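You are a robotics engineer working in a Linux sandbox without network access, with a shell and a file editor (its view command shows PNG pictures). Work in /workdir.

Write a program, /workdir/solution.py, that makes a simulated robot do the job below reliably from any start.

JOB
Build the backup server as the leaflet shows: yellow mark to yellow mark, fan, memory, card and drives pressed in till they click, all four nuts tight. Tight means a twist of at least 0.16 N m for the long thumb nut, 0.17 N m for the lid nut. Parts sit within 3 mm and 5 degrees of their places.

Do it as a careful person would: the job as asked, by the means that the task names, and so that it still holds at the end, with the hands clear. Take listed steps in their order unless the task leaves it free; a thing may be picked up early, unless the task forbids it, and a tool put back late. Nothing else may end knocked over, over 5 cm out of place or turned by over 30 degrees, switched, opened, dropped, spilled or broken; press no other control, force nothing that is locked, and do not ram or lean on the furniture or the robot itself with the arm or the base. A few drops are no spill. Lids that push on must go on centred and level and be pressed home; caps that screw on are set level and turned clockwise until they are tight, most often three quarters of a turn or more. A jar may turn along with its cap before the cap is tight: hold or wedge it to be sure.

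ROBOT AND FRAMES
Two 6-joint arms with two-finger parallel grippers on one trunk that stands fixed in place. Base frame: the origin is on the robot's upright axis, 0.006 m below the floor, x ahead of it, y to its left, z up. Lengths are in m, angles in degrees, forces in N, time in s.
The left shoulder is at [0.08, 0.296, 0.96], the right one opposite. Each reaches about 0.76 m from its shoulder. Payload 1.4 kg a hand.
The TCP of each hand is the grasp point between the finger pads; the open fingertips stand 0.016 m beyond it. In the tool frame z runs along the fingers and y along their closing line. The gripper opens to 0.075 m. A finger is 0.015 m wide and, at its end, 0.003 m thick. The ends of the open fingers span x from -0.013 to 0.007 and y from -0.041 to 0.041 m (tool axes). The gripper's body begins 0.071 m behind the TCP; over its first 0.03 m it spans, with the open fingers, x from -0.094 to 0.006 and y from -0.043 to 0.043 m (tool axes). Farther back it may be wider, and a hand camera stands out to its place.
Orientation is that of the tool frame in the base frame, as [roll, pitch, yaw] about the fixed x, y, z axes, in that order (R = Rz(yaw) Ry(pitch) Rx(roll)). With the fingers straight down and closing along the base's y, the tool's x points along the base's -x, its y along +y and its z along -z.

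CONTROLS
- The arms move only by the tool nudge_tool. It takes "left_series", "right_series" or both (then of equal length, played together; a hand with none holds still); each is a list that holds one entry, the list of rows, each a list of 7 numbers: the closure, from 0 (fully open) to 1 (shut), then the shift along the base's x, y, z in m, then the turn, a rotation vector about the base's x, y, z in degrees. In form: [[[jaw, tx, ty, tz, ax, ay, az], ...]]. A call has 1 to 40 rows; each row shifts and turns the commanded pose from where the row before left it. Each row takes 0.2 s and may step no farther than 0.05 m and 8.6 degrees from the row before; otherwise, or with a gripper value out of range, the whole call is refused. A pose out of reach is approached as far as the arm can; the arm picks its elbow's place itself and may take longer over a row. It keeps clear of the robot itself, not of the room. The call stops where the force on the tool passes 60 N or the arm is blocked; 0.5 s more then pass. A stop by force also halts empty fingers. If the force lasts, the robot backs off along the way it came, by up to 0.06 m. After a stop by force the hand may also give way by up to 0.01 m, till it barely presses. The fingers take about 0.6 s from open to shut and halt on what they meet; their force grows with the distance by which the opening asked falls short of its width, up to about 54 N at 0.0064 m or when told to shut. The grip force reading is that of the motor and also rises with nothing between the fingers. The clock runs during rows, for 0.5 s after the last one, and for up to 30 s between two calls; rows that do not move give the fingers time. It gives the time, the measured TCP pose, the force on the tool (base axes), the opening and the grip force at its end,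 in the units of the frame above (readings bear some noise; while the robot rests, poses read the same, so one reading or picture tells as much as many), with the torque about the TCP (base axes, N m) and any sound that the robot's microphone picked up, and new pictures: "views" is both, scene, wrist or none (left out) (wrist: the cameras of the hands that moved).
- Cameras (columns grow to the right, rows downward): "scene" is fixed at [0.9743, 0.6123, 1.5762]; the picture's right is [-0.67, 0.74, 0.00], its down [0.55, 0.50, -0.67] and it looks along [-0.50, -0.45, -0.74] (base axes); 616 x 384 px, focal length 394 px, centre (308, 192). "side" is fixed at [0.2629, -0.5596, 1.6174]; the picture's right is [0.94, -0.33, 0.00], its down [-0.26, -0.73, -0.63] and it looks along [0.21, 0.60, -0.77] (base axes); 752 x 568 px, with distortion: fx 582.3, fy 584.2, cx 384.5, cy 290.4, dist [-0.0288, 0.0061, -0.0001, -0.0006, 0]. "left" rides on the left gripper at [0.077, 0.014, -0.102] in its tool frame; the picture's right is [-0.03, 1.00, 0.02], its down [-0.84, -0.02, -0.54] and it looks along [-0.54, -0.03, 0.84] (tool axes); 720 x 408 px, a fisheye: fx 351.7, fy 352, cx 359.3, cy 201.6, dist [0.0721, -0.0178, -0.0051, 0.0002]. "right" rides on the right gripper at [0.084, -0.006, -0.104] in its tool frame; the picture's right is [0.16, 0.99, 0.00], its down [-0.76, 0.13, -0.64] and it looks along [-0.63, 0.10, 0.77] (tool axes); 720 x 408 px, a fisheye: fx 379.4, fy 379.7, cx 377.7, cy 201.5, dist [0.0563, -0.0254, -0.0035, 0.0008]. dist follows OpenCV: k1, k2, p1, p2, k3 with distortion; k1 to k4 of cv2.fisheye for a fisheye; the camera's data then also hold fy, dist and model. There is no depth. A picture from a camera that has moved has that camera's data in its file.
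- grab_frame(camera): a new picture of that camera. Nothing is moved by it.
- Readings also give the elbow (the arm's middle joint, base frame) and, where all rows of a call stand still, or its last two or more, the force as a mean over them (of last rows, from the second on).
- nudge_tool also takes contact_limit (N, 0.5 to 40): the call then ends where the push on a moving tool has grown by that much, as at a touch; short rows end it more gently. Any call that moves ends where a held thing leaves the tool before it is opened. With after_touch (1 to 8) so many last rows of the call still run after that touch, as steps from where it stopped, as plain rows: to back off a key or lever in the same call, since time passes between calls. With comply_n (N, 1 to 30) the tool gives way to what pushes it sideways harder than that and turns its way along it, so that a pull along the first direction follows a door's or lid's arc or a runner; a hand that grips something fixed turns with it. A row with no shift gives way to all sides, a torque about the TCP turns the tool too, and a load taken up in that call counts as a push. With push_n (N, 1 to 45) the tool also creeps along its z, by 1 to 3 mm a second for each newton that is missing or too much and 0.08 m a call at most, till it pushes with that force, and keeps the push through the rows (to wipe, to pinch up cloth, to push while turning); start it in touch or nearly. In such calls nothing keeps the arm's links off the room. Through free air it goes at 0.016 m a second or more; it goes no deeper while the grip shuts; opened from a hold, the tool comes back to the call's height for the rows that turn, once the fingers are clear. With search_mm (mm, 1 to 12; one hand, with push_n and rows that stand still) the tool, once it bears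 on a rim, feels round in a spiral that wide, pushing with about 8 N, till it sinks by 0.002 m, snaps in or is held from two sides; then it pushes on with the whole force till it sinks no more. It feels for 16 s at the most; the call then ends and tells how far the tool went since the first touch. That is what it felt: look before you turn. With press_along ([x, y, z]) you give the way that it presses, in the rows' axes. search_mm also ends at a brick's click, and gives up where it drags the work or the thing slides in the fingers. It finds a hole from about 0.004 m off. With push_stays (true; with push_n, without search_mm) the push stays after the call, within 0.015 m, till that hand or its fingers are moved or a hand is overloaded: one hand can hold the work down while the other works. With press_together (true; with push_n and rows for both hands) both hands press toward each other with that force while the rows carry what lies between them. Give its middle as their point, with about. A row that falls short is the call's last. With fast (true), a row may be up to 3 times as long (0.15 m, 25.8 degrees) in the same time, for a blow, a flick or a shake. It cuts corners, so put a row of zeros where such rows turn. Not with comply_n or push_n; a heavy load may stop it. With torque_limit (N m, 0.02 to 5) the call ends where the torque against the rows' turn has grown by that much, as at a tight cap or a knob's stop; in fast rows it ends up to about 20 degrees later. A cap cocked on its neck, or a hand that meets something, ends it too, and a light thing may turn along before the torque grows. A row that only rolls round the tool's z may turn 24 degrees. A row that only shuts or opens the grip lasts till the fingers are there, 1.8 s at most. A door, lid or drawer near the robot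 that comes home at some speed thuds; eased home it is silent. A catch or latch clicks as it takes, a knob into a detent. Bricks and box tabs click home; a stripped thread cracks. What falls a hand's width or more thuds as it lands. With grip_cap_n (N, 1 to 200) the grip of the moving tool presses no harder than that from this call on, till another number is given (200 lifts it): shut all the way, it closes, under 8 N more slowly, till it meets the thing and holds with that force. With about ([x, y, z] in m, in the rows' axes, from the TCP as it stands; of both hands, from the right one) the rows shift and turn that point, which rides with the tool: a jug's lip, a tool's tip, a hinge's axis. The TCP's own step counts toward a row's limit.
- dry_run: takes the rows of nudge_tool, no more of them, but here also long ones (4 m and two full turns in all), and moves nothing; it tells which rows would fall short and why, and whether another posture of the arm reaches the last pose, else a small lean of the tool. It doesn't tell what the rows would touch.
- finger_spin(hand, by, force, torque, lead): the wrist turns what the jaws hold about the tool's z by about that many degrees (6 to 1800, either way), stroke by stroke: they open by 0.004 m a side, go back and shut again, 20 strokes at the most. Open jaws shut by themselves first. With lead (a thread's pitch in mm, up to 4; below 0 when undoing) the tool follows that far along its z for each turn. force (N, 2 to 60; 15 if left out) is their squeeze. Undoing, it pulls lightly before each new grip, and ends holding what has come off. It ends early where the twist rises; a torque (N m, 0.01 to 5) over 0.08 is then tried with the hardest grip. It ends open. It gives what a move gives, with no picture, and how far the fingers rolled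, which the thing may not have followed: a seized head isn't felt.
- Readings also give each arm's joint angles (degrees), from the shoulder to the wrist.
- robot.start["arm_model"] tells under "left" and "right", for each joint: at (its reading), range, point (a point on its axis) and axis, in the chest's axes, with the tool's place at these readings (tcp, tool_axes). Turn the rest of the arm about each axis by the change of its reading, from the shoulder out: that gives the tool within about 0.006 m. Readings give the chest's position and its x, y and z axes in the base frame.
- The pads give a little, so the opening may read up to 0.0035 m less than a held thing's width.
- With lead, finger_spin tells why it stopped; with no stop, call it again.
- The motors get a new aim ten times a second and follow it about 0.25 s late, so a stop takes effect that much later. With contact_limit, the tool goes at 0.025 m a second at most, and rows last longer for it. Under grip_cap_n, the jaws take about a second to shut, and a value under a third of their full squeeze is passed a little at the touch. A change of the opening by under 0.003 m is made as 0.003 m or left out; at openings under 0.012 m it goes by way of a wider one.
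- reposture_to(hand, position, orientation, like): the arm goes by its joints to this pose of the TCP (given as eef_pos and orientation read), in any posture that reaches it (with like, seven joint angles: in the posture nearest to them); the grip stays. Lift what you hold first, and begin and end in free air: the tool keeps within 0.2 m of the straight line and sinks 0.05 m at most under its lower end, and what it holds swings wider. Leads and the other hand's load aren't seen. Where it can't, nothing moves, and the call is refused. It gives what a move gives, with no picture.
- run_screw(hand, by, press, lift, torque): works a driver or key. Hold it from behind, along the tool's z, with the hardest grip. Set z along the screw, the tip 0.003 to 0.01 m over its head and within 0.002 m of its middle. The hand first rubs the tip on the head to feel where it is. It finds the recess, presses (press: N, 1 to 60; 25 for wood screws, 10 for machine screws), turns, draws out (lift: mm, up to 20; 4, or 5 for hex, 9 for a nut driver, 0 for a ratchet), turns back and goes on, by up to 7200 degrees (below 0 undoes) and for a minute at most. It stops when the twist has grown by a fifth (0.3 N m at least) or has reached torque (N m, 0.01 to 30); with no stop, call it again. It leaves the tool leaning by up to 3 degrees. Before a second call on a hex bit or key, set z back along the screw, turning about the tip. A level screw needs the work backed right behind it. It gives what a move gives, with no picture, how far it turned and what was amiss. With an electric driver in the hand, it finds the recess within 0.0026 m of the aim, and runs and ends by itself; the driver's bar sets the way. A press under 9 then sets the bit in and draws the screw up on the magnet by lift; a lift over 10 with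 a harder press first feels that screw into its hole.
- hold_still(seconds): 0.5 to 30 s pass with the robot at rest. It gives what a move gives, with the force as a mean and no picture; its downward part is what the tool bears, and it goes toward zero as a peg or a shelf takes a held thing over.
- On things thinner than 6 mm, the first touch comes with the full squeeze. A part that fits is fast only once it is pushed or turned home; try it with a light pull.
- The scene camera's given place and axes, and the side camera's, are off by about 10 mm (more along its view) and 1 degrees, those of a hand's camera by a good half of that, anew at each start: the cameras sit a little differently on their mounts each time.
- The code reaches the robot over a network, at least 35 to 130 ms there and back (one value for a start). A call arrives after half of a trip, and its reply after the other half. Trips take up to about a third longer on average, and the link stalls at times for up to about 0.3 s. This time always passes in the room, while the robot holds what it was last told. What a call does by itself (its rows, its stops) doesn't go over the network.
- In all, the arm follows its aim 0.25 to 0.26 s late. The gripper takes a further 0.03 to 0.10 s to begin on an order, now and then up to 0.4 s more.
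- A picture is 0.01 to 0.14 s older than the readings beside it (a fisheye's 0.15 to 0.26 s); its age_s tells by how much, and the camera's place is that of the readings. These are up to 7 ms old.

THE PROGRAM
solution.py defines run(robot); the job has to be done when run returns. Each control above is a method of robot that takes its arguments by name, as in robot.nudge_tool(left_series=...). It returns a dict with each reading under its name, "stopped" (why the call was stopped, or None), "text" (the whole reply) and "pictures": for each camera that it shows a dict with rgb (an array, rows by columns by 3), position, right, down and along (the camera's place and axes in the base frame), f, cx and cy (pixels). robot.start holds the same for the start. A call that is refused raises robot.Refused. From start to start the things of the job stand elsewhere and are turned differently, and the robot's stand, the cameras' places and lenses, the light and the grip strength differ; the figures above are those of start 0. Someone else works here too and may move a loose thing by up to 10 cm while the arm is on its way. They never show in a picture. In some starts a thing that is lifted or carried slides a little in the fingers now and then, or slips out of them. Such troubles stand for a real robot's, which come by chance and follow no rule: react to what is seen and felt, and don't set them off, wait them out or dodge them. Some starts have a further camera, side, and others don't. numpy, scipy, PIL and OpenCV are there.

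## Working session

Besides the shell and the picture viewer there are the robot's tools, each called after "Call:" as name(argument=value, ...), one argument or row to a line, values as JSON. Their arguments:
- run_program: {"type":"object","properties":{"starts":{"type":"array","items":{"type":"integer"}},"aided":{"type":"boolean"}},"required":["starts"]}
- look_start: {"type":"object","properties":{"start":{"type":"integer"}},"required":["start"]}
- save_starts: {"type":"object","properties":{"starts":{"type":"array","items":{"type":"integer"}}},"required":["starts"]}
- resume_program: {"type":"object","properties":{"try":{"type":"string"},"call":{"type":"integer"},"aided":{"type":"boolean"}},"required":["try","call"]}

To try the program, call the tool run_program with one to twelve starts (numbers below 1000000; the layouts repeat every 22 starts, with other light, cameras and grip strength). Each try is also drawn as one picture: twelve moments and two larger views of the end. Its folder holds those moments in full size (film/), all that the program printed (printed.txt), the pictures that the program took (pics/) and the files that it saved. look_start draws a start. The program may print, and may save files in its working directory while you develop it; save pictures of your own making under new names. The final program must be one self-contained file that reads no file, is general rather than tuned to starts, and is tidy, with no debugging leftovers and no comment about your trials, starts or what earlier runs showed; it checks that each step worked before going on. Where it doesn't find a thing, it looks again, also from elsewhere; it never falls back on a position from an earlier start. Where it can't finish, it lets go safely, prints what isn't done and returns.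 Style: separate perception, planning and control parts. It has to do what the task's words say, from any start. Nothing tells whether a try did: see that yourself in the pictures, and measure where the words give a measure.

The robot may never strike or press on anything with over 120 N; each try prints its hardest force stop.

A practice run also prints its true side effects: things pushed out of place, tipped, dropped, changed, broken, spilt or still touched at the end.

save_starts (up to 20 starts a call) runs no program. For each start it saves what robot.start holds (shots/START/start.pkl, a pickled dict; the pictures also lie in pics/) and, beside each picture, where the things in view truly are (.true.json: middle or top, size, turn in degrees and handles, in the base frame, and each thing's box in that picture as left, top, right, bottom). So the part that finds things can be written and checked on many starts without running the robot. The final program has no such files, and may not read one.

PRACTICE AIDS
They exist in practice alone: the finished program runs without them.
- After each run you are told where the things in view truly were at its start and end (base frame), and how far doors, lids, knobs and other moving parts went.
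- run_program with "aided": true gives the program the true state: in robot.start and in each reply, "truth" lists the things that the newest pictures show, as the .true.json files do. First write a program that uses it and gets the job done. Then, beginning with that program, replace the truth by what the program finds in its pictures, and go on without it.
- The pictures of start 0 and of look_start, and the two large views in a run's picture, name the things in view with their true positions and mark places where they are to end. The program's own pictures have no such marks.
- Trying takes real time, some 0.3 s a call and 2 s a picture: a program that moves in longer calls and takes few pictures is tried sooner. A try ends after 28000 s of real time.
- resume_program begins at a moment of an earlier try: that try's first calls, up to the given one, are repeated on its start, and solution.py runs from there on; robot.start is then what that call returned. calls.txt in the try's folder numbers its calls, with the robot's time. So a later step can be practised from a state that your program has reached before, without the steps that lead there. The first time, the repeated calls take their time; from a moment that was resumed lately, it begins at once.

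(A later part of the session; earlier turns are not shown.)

```bash
cd /workdir && cat runs/014*/say.txt | cut -c1-200
```

```text
down [-2.4  -2.   -8.3  -0.57  0.71 -0.  ] 27.3 [1.3 1.8 0.9]
down [-2.2  -2.3  -8.9  -0.57  0.71 -0.1 ] 18.4 [1.5 0.9 1.2]
down [-3.   -2.4  -8.1  -0.57  0.71 -0.  ] 10.3 [2.  1.7 1. ]
down [-2.6  -2.1  -9.3  -0.64  0.78 -0.1 ] 1.0 [-1.1 -0.8  1.7]
down [-2.6  -2.   -1.1  -0.57  0.71 -0.  ] -0.1 [-1.5 -1.4  4.4]
down [-2.5  -2.2   0.   -0.57  0.71 -0.1 ] -0.1 [-1.6 -2.2  5.5]
down [-2.5  -2.2   0.   -0.57  0.71 -0.1 ] -0.1 [-0.8 -1.9  5.3]
(0, 0, -3) None [-0.1 -0.   0.1 -0.2  0.2  0. ] [-2.48  0.25  3.95] [-0.08  0.07  0.01] e [-0.   0.6  0.7 -0.8  0.  -0. ]
(0, 0, -6) None [-0.1 -0.2 -0.  -0.5  0.5  0. ] [-2.77  0.1   6.26] [-0.02 -0.13 -0.01] e [ 0.   1.1  1.6 -1.8  0.   0. ]
(0, 0, -12) None [-0.3 -0.1 -0.7 -0.6  0.6  0.1] [-2.06  0.01 12.25] [-0.04 -0.18 -0.02] e [-0.   2.5  2.3 -2.6  0.   0.1]
(0, 0, -20) None [-0.7 -0.2 -1.4 -0.7  0.6  0.1] [ 1.08 -0.3  19.85] [-0.01 -0.21  0.06] e [-0.1  4.6  3.2 -3.7 -0.1 -0. ]
(0, 0, -20) [0. 0. 0. 5. 0. 0.] [-1.8 -1.8 -1.2 -1.1  1.   0.1] [ 0.98 -0.04 16.62] [-0.08 -0.3  -0.01] e [-0.1  4.5  3.4  0.7 -0.1  0. ]
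(0, 0, -20) [-0. -0. -0. -5. -0. -0.] [-0.1 -0.  -1.6 -0.3  0.3  0.1] [-0.5  -0.08 21.75] [ 0.01 -0.15 -0.03] e [-0.   4.9  2.6 -8.1  0.   0.1]
(0, 0, -20) [0. 0. 0. 0. 5. 0.] [ 1.  -2.2 -1.5 -2.2 -1.2  0.4] [ 0.71  2.57 19.28] [ 0.03 -0.18  0.04] e [-0.7  4.8  2.8 -3.2  2.6 -0.4]
(0, 0, -20) [-0. -0. -0. -0. -5. -0.] [-1.7  0.7 -1.   0.9  2.  -0.2] [ 1.68 -3.04 19.07] [-0.11 -0.16 -0.02] e [ 0.6  4.8  3.  -3.5 -3.7  0.6]
(3, 3, -20) None [ 0.2  0.1 -1.1 -0.6  0.6  0.2] [-0.75 -0.07 17.84] [ 0.02 -0.21  0.01] e [-0.   3.9  2.2 -6.4  0.6  0. ]
(-3, -3, -20) None [-2.4 -2.1 -2.2 -1.1  0.8  0.2] [ 3.3  -0.59 20.8 ] [-0.06 -0.31  0.03] e [-0.1  5.4  3.9 -1.  -0.2  0.1]
(-3, 3, -20) None [-2.4  0.9 -1.3 -0.3  0.6  0.2] [ 1.98 -3.89 19.55] [-0.01 -0.28 -0.04] e [ 0.9  4.9  2.5 -3.3 -3.9  0.9]
(3, -3, -20) None [ 1.3 -2.2 -1.3 -1.   0.1  0. ] [ 0.19  3.29 19.36] [ 0.05 -0.26 -0.03] e [-1.   4.7  3.  -3.5  3.6 -0.9]
(0, 0, -30) None [-1.9 -1.8 -2.8 -1.   0.7  0.2] [-0.88  0.11 27.57] [ 0.01 -0.35  0.  ] e [-0.1  7.3  3.9 -4.9 -0.5  0.1]
(0, 0, -40) None [-3.9 -4.5 -7.3 -1.6  1.3  0.2] [-0.71  0.23 34.51] [-0.11 -0.55  0.04] e [-0.   9.2  4.9 -6.5 -0.3  0.2]
(0, 0, -48) None [-4.2 -4.8 -8.2 -1.9  1.5  0.2] [-0.55  0.17 41.38] [-0.13 -0.64  0.02] e [-0.1 10.9  5.8 -8.3 -0.4  0.1]
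(0, 0, -20) None [-0.3 -0.6 -1.3 -0.6  0.4  0.2] [-0.39  0.18 19.18] [-0.1  -0.21  0.01] e [-0.1  4.7  2.7 -3.7 -0.3  0.1]
(0, 0, -3) None [ 0.2 -0.1  0.2 -0.4  0.1  0.1] [1.46 0.07 4.21] [-0.03 -0.    0.01] e [-0.1  0.6  0.8 -0.9 -0.2  0. ]
(0, 0, 0) None [-0.1  0.3  0.5 -0.4  0.1  0.2] [ 1.82 -0.05  1.38] [-0.03 -0.1   0.  ] e [-0.1 -0.2  0.5 -0.6 -0.2  0.1]
down [ -6.08  -3.8  -12.3   -0.97   1.31   0.  ] 25.2 [ 4.5  5.  -0.8]
down [ -6.18  -4.9  -10.8   -1.04   1.38   0.  ] 14.4 [-0.5  0.2  0.7]
down [ -5.88  -4.8  -10.6   -0.9    1.38  -0.09] 3.8 [-0.1  0.1  0.9]
down [-6.08 -4.8  -4.7  -0.97  1.31  0.  ] -0.9 [-1.9 -3.3  5.6]
down [-6.08 -4.8  -0.1  -0.97  1.31  0.  ] -1.0 [0.  0.8 6.1]
down [-6.08 -4.8   0.   -0.97  1.31  0.  ] -1.0 [-0.2  0.9  6.4]
(0, 0, -3) None [-0.4 -0.1  0.1  0.1  0.  -0. ] [2.65 0.47 4.43] [ 0.05  0.03 -0.01] e [ 0.   1.1  0.1  0.1 -0.6 -0. ]
(0, 0, -6) None [-1.2  0.  -0.4  0.1  0.  -0. ] [-0.74 -0.02  6.4 ] [-0.01  0.01 -0.04] e [-0.1  2.1  0.4  0.2 -1.2 -0.1]
(0, 0, -12) None [-2.   0.1 -1.3  0.1 -0.1 -0. ] [-2.03 -0.47 12.16] [ 0.13 -0.03  0.09] e [-0.2  3.9  1.   0.3 -2.7 -0.3]
(0, 0, -20) None [-1.2 -1.4 -2.4 -0.1  0.1 -0.1] [-1.76  0.32 20.56] [ 0.05 -0.1   0.02] e [-0.   6.3  2.1 -0.  -4.4 -0.2]
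(0, 0, -20) [0. 0. 0. 5. 0. 0.] [-2.6 -2.6 -2.1 -0.9  0.6  0. ] [ 1.32  0.4  18.75] [ 0.05 -0.11 -0.03] e [-0.1  5.8  3.   3.5 -4.5 -0.2]
(0, 0, -20) [-0. -0. -0. -5. -0. -0.] [-1.2 -0.2 -2.4  0.1 -0.1 -0. ] [-3.39 -0.11 23.02] [ 0.19 -0.07  0.13] e [-0.1  6.2  2.1 -5.1 -4.5 -0.3]
(0, 0, -20) [0. 0. 0. 0. 5. 0.] [-0.6 -1.5 -2.  -1.8 -1.9  0.6] [-1.71  2.58 19.69] [ 0.14 -0.13  0.02] e [-0.9  6.   2.2 -0.  -2.  -0.5]
(0, 0, -20) [-0. -0. -0. -0. -5. -0.] [-3.   0.3 -2.4  0.9  1.4 -0.3] [ 0.42 -1.92 20.78] [-0.23 -0.09  0.07] e [ 0.3  6.3  2.4 -0.4 -8.7 -0.1]
(3, 3, -20) None [-1.   0.  -2.1  0.1  0.6  0. ] [-4.45 -0.01 18.77] [ 0.15 -0.1   0.  ] e [ 0.   5.3  1.8 -3.4 -2.8 -1. ]
(-3, -3, -20) None [-4.2 -3.3 -3.7 -0.7  0.7  0. ] [ 3.19  0.24 22.32] [ 0.1  -0.17  0.13] e [-0.1  6.7  3.3  1.9 -4.7  0.7]
(-3, 3, -20) None [-3.4  0.8 -2.5 -0.   0.4  0.2] [-1.1 -3.9 20.7] [ 0.16 -0.16  0.03] e [ 1.   5.9  2.3 -1.  -8.1 -0.3]
(3, -3, -20) None [ 0.5 -2.8 -2.3 -0.3 -0.  -0.3] [ 0.99  3.67 21.33] [ 0.23 -0.07  0.01] e [-1.1  6.2  2.5  0.1 -0.5 -0.2]
(0, 0, -30) None [-5.2 -4.  -8.3 -1.   0.9  0.1] [ 1.48 -0.14 29.01] [ 0.28 -0.22  0.08] e [-0.2  8.6  3.4 -0.7 -6.6 -0.3]
(0, 0, -40) None [-6.2 -4.4 -9.8 -1.2  1.2  0.1] [-2.19 -0.25 37.53] [ 0.19 -0.33  0.1 ] e [-0.2 11.2  4.8 -1.8 -8.6 -0.6]
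(0, 0, -48) None [ -6.1  -5.5 -10.7  -1.2   1.3   0. ] [ 1.74  0.08 45.81] [ 0.3  -0.38  0.06] e [ -0.1  13.6   5.7  -2.3 -10.2  -0.7]
(0, 0, -20) None [-2.  -0.4 -2.4 -0.1  0.1  0. ] [-2.16 -0.22 20.75] [ 0.08 -0.09 -0.03] e [-0.2  6.   2.2 -0.7 -4.3 -0.4]
(0, 0, -3) None [-0.2 -0.5 -0.3 -0.1 -0.4 -0.1] [-3.02 -0.07  4.24] [-0.02 -0.06 -0.02] e [-0.1  1.1 -0.1  0.4 -1.  -0.2]
(0, 0, 0) None [-0.2 -0.6  0.3 -0.1 -0.4 -0.1] [-3.3  -0.19  0.83] [-0.04 -0.08 -0.04] e [-0.1  0.2 -0.5  0.4 -0.4 -0.2]
```

```bash
cd /workdir && grep -A9 -E "memory|card" runs/011_start30/rub.txt | cut -c1-220 | head -60; grep -E "checkpoint" runs/011_start30/say.txt | tr '\n' ';' | cut -c1-1800
```

```text
#844 memory module (0, 0, 0) 0 
 [[ 0.6 -0.6 -0.7  1.1  0.7  1.5  1.8 -2.3 -1.8  3.2  1.5  2.1  0.5 -1.7 -1.5  4.4  0.4  4.2  0.2  1.8  2.2  1.4 -2.  -1.1  3.9  0.5  0.9  4.4  0.7 -0.5 -1.2  4.3]
 [ 2.3  1.2  1.5  0.   4.4  0.7  4.5 -1.5 -0.7  3.4  4.1 -0.4  6.4 -1.8 -0.9  4.7  1.   0.8  2.9 -2.1 -0.5  4.6 -3.5 -2.   2.6  0.5  1.4  0.4  3.2 -2.4 -0.8  6.7]
 [ 0.2  0.4  0.4 -0.  -0.4  0.9 -0.6 -0.7 -0.7  1.   0.7 -0.6  0.5  1.2  1.2 -0.6 -0.5  2.  -0.3 -1.  -0.9  1.2  0.6  0.8 -1.   0.3  0.3  1.7 -1.4  0.1  0.2  1.6]
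 [14.  11.1 10.6 10.9 11.8 12.2 14.3 11.1 10.4 13.  13.4 12.5 15.2 12.1 11.8 14.2 13.6 15.3 16.4 14.7 13.9 15.6 13.6 12.6 14.  11.4 11.5 12.  13.5 12.3 12.6 14.4]
 [ 1.5  2.   2.   2.3  1.4  2.7  2.2  1.4  1.4  0.2  2.6  3.5  1.7  1.7  1.7  0.   1.8  1.5  2.5  2.7  2.7  2.   1.1  1.1  0.   1.8  1.8  1.9  2.8  2.8  2.8  0. ]]
#880 memory module (1, 1, 0.5) 0 
 [[-1.  -0.3 -0.7 -0.7 -1.2 -0.2 -0.8  0.3 -0.3 -0.4  1.3  0.3 -1.4  0.4 -1.9  0.7 -1.3 -3.9 -0.1 -4.2 -0.6  0.2  0.3 -0.3 -4.1  0.9 -2.9  1.  -0.6]
 [-0.6  0.3 -0.2 -0.2  0.2 -0.6 -0.  -0.7 -0.2 -0.3 -1.3 -0.6  0.6 -1.1  0.7 -1.  -0.5  0.7 -1.2  0.9 -1.3  1.3 -1.2 -0.6  0.9 -1.3  1.3 -0.7  1.7]
 [-0.  -0.  -0.1 -0.1  0.1 -0.2 -0.2  0.2 -0.  -1.4  1.5  1.4  0.6  0.1  0.2  1.  -2.2  0.7  1.7 -2.2 -1.5  2.   0.  -2.5  2.4  0.8 -2.9  0.2  1.5]
 [13.5  9.8  8.3  8.4  8.5  8.2  8.6  8.9  9.4  9.7  7.4  7.4  7.2  7.4  8.3  9.4 10.   9.7  9.6 10.1  9.2  9.   8.1  9.9 10.1 10.  10.   9.5  8.5]
 [ 1.5  1.5  1.5  1.5  1.7  2.2  3.   3.3  4.3  4.6  4.3  4.3  4.5  5.3  5.9  6.   7.   5.8  7.2  6.4  7.4  7.7  8.   8.   6.4  7.1  6.5  6.9  7.2]]
#919 memory module (-1.2, 0.5, -0.7) 0 
 [[ 0.4  0.4  1.1  1.8 -0.9  0.7  1.6  3.6  0.8  2.4  1.9 -0.4  3.9  0.8 -0.6 -0.3 -0.2  4.   1.8  3.4 -2.1  2.7  0.8 -1.1  0.2  4.9 -1.5  0.7  5.3 -0.2  0.9  0.5  2.7]
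 [ 0.6  2.2 -0.2  2.   1.9 -1.3 -0.5  5.6  2.5  4.  -0.5  1.8 -1.5  5.5 -3.1 -2.8 -2.8  5.6  5.1 -0.9  3.9 -0.2  8.2 -0.4  3.3  3.1  0.6  2.1  0.8  2.9 -4.  -3.2  7. ]
 [ 0.3  0.5 -0.  -0.  -0.3  1.   1.  -0.2 -0.1  0.1  1.1  0.6 -0.9  0.4  1.3  1.3  1.3 -0.6 -0.4  2.5 -0.9 -0.8  1.8  1.1  1.5 -1.5  0.7  0.9  1.4 -1.3  0.3  0.3  1.5]
 [16.  14.8 13.3 14.3 13.3 11.6 12.1 13.3 11.6 12.6 12.  12.7 12.8 13.8 11.2  9.5  9.4 10.9 10.8  9.7 11.2 11.7 14.1 11.5 14.3 15.4 13.2 13.8 14.9 14.6 12.8 12.7 13.9]
 [ 1.5  2.4  2.8  2.8  2.5  2.3  2.3  0.6  2.8  2.8  2.7  3.1  2.6  1.6  0.9  0.9  0.9  0.   4.1  3.7  2.9  3.7  1.3  2.4  2.4  2.2  2.8  2.8  3.1  3.7  2.7  2.7  0. ]]
#934 memory module (0.3, -1.5, 0) 0 
 [[-0.1  0.1  0.5  2.   0.6  2.6  3.2  3.   5. ]
 [ 1.3 -0.2 -0.   0.1  1.9  2.2  2.3  2.6  4.1]
 [ 0.   0.1 -0.1 -0.7 -0.9 -1.1 -1.4  0.4  0.3]
 [16.5 13.5 13.  12.  10.   8.7  8.   6.7  3.8]
 [ 1.5  1.7  1.7  2.   2.2  2.2  2.2  5.1  5.1]]
#972 memory module (1, -1, 0.8) 2.5 
 [[ 1.7 -0.4 -0.8 -1.4 -1.  -0.9 -0.  -1.7  0.3 -0.8 -0.1  0.8 -1.2  1.2 -1.4  0.9 -0.9 -3.1  2.3  1.2 -2.8  0.1 -0.5  0.9 -2.7 -0.4  1.7 -1.6 -2.  -3.2  0.1 -0.3]
 [ 0.3 -0.9 -0.9 -0.1 -0.5  0.3 -1.1  0.2 -0.5  1.3  1.2  0.7  2.5  0.5  2.8  0.7  0.9  2.4 -0.4  1.2  2.6  0.6  3.   0.5  1.4  2.4 -0.9 -0.2  0.5  2.1  0.4  3. ]
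 [ 0.   0.1 -0.   0.1 -0.   0.3 -0.1 -0.2  0.3 -0.2 -0.3  0.7  0.8 -0.2  0.3  0.7 -2.2  0.   2.   1.9 -0.5 -0.9  1.9  0.8 -3.6  2.6  1.2  0.7  0.6 -1.9 -0.2  2.3]
 [18.7 14.   9.3  6.8  6.   6.4  6.5  6.2  6.6  6.6  8.1  9.   9.5  9.7  9.8  9.5  9.7  9.8  8.   8.2  8.3  9.   8.9  9.3  8.7  9.5  7.8  6.5  6.6  7.9  8.8  9.3]
 [ 1.5  1.5  1.5  1.5  1.5  1.6  1.9  2.4  2.5  2.8  4.   4.6  4.6  5.8  4.9  6.3  6.5  6.9  6.9  6.9  6.3  8.   7.5  8.   8.   7.2  7.5  7.5  7.5  7.4  8.   7.6]]
#1011 memory module (-1, -1, -0.8) -2.5 
 [[ 1.3  0.1  0.7  1.  -0.  -1.1 -1.4  3.1 -0.3  0.9  2.3  3.  -0.8  1.4 -3.6 -1.2 -0.4  3.8 -2.7 -2.9  0.8  0.3  2.1 -1.3 -0.8  3.  -4.  -3.8  2.3 -1.8 -1.7 -2.6  2.9]
 [ 3.1  2.4 -1.   1.1  2.9 -2.1 -1.3  5.7  3.   4.6  1.3  3.9  3.4  1.6  6.1  1.   4.2  1.4  2.5 -0.5  9.   0.1  8.   0.2  2.5  4.9  0.1  0.8  0.7  5.7 -1.9 -0.8  5.8]
 [-0.1  0.1 -0.5 -0.2 -0.5  0.7  0.7 -0.2 -0.4 -0.5  0.7  0.8  0.4 -0.6  1.2  1.4  1.5 -2.1 -0.6  1.2 -2.2 -1.6  2.1  0.7  0.8 -1.5  0.2  0.   1.1 -2.3 -0.8 -0.6  1.4]
 [18.1 17.6 14.9 15.2 16.4 13.3 12.7 14.  11.9 12.6 10.3 11.8 10.8 10.9 11.3 10.1 11.7 11.3 10.4 10.2 11.6 10.7 12.9 11.5 13.  14.4 12.4 11.7 13.  15.1 12.2 11.4 14.3]
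 [ 1.5  2.8  2.7  2.7  2.7  2.2  2.2  0.   2.1  2.1  2.9  2.9  4.   5.8  3.1  4.8  4.8  3.9  4.1  6.8  2.3  3.8  1.2  2.5  2.5  2.9  2.3  2.3  2.6  1.5  2.1  2.1  0. ]]
#1047 memory module (0, 0, 0) 0 
 [[-0.3  2.1  1.5  0.9  2.6 -0.2  3.2 -1.7  1.7  2.2  2.1  1.3 -0.   2.4 -0.4  1.6 -0.4 -2.1  0.6 -3.9 -0.4 -1.3 -0.5  1.1 -0.3 -2.7  0.9 -2.7  1.8 -0.3]
 [ 0.4  2.5  3.   3.7  1.7  3.4  2.   3.4  1.8 -1.6 -1.3 -0.2  1.7 -0.1  2.  -0.1  0.6  1.2 -0.4  2.7 -0.7 -0.2  1.4 -0.9  0.3  1.6 -0.7  1.7 -0.5  1.7]
 [-0.1 -0.2 -0.1  0.5  0.2 -0.4  1.4 -1.5 -0.4  2.3  2.3  2.4  0.7 -0.1  0.3  1.6 -3.4  1.7  1.7 -2.  -1.2 -1.2  1.6  0.6 -3.4  2.6  1.2 -2.9  0.2  1.9]
 [13.  10.7 10.  10.   9.4  9.4  8.9  9.3  9.1  7.9  6.5  6.8  7.2  7.1  8.2  9.1  9.5  9.4  9.2  9.3  7.3  7.   8.7  9.5 10.3  9.9  9.3  9.8  9.5  9.9]
 [ 1.5  1.5  1.5  3.6  5.3  5.5  7.4  6.2  7.4  6.2  6.2  6.2  6.8  7.7  7.5  8.   7.   6.2  7.3  5.6  6.8  6.8  7.3  8.   8.   6.9  7.7  6.9  7.1  7.2]]
#1077 memory module (0, 0, 0) 0 
 [[ 0.3 -1.7 -2.1  2.6  0.5 -1.6 -0.2  3.5  0.8  2.3  3.   2.6  0.6  1.6  0.8  0.4  5.4  1.4  3.9  5.9  8.3  3.7  7.   4.9]
 [ 1.3  1.2  2.4  1.9  3.1 -2.  -2.3  4.   1.   1.1  0.5  0.2  2.2 -0.8  6.4  0.7  4.   2.6  4.8  0.3  3.9  2.4  4.4 -0.7]
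 [ 0.   0.5  0.3 -0.4 -0.5  1.   0.8 -0.3 -1.  -1.1  0.8  0.8  0.2 -1.3 -0.   0.7 -2.1 -1.4 -1.5  1.6  1.5 -0.5 -0.7 -0.8]
 [16.5 13.6 13.7 13.8 14.  11.  11.1 12.9 10.7 11.1  9.9  9.7 10.7 10.8 11.9 10.8 10.8  8.1  9.3  7.2  7.7  5.5  5.7  3.9]
 [ 1.5  1.4  1.4  1.9  2.5  1.9  1.9  0.   1.6  1.6  2.   2.   3.1  3.5  1.7  3.4  1.2  4.   4.   5.1  5.1  8.   8.   8. ]]
#1156 network card (0, 0, 0) 0 
 [[ 0.6 -0.4  0.4 -0.4 -0.2  1.1 -0.2  0.5  0.8  0.4  2.6 -0.2  1.5 -0.1  1.3  1.9  2.5  1.   1.9 -0.7  1.6 -0.2  1.   2.3  0.4  2.   0.2  2.  -0.1]
 [-1.  -0.2  0.   0.7  0.2 -0.7  1.1 -0.5  0.9  0.6 -0.7  0.3 -0.7  2.3  0.1  4.4  4.2  3.2 -0.3  4.8  0.5  6.4  1.1  1.4  3.8  0.2  2.4 -2.3  2.2]
 [-0.1 -0.  -0.   0.1  0.5 -0.3 -0.4  0.7 -0.5 -0.7  1.6  0.6 -1.2 -0.   1.  -2.8 -2.9 -0.5  2.  -1.7 -1.4  3.4  0.  -3.5  1.5  1.2 -1.7 -0.3  2. ]
 [13.6 11.8  9.9 10.   9.6  9.6  9.4  9.5 10.   9.5  9.5  8.4  8.9  9.1  9.3  7.7  7.4  8.   8.7  7.8  7.6  7.5  7.8  7.   7.9  7.7  7.3  8.   8.9]
 [ 1.5  1.5  1.5  1.5  1.7  1.7  1.7  2.2  2.1  3.4  2.5  3.3  3.6  3.4  4.9  3.   3.   5.7  5.9  5.2  6.8  4.4  6.2  5.2  6.6  7.4  7.9  8.   7.8]]
#1179 network card (1, 1, 0.5) 0 
 [[-0.4 -1.4 -0.4  1.4  1.5  3.3  3.2  3.7  0.8 -0.6  0.6 -1.1  0.7 -1.5  1.  -1.3]
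 [ 0.2  0.2  0.9  0.6  2.5  2.3  3.1  0.3  3.4  1.1 -2.7  2.1 -0.4  7.3  8.6  4.2]
 [-0.1  0.8  0.8 -0.2 -0.1 -0.2 -0.3  1.  -1.1 -0.9  2.2 -0.2 -1.2  1.2  1.1  1.1]
 [16.9 15.3 14.4 12.5  9.7  9.3  9.7  9.6  9.3  8.1  9.5  9.4  9.6  7.1  6.   1.6]
 [ 1.5  1.2  1.2  1.8  1.8  1.8  4.   6.2  5.6  6.6  5.9  5.4  6.1  2.8  2.8  6.4]]
== checkpoint survey call 12 t 32.1 cpu 4;== checkpoint drag call 40 t 95.6 cpu 7;== checkpoint ov0 call 64 t 131.4 cpu 8;== checkpoint p0 call 74 t 142.2 cpu 8;== checkpoint ov1 call 99 t 184.3 cpu 9;== checkpoint in1 call 187 t 277.8 cpu 11;== checkpoint p1 call 192 t 284.0 cpu 11;== checkpoint ov2 call 219 t 325.5 cpu 12;== checkpoint in2 call 414 t 535.5 cpu 14;== checkpoint p2 call 533 t 694.2 cpu 15;== checkpoint ov4 call 559 t 732.7 cpu 17;== checkpoint in4 call 766 t 982.9 cpu 19;== checkpoint p4 call 784 t 1007.1 cpu 19;== checkpoint ov5 call 809 t 1052.3 cpu 21;== checkpoint in5 call 1082 t 1364.8 cpu 24;== checkpoint p5 call 1098 t 1387.5 cpu 24;== checkpoint ov7 call 1124 t 1429.4 cpu 25;== checkpoint in7 call 1384 t 1750.4 cpu 28;== checkpoint p7 call 1400 t 1773.3 cpu 28;== checkpoint ov8 call 1426 t 1816.1 cpu 30;== checkpoint in8 call 1596 t 2000.8 cpu 32;== checkpoint p8 call 1615 t 2026.3 cpu 33;== checkpoint ov10 call 1641 t 2069.6 cpu 34;== checkpoint in10 call 1805 t 2244.7 cpu 36;== checkpoint p10 call 1810 t 2251.8 cpu 37;
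```

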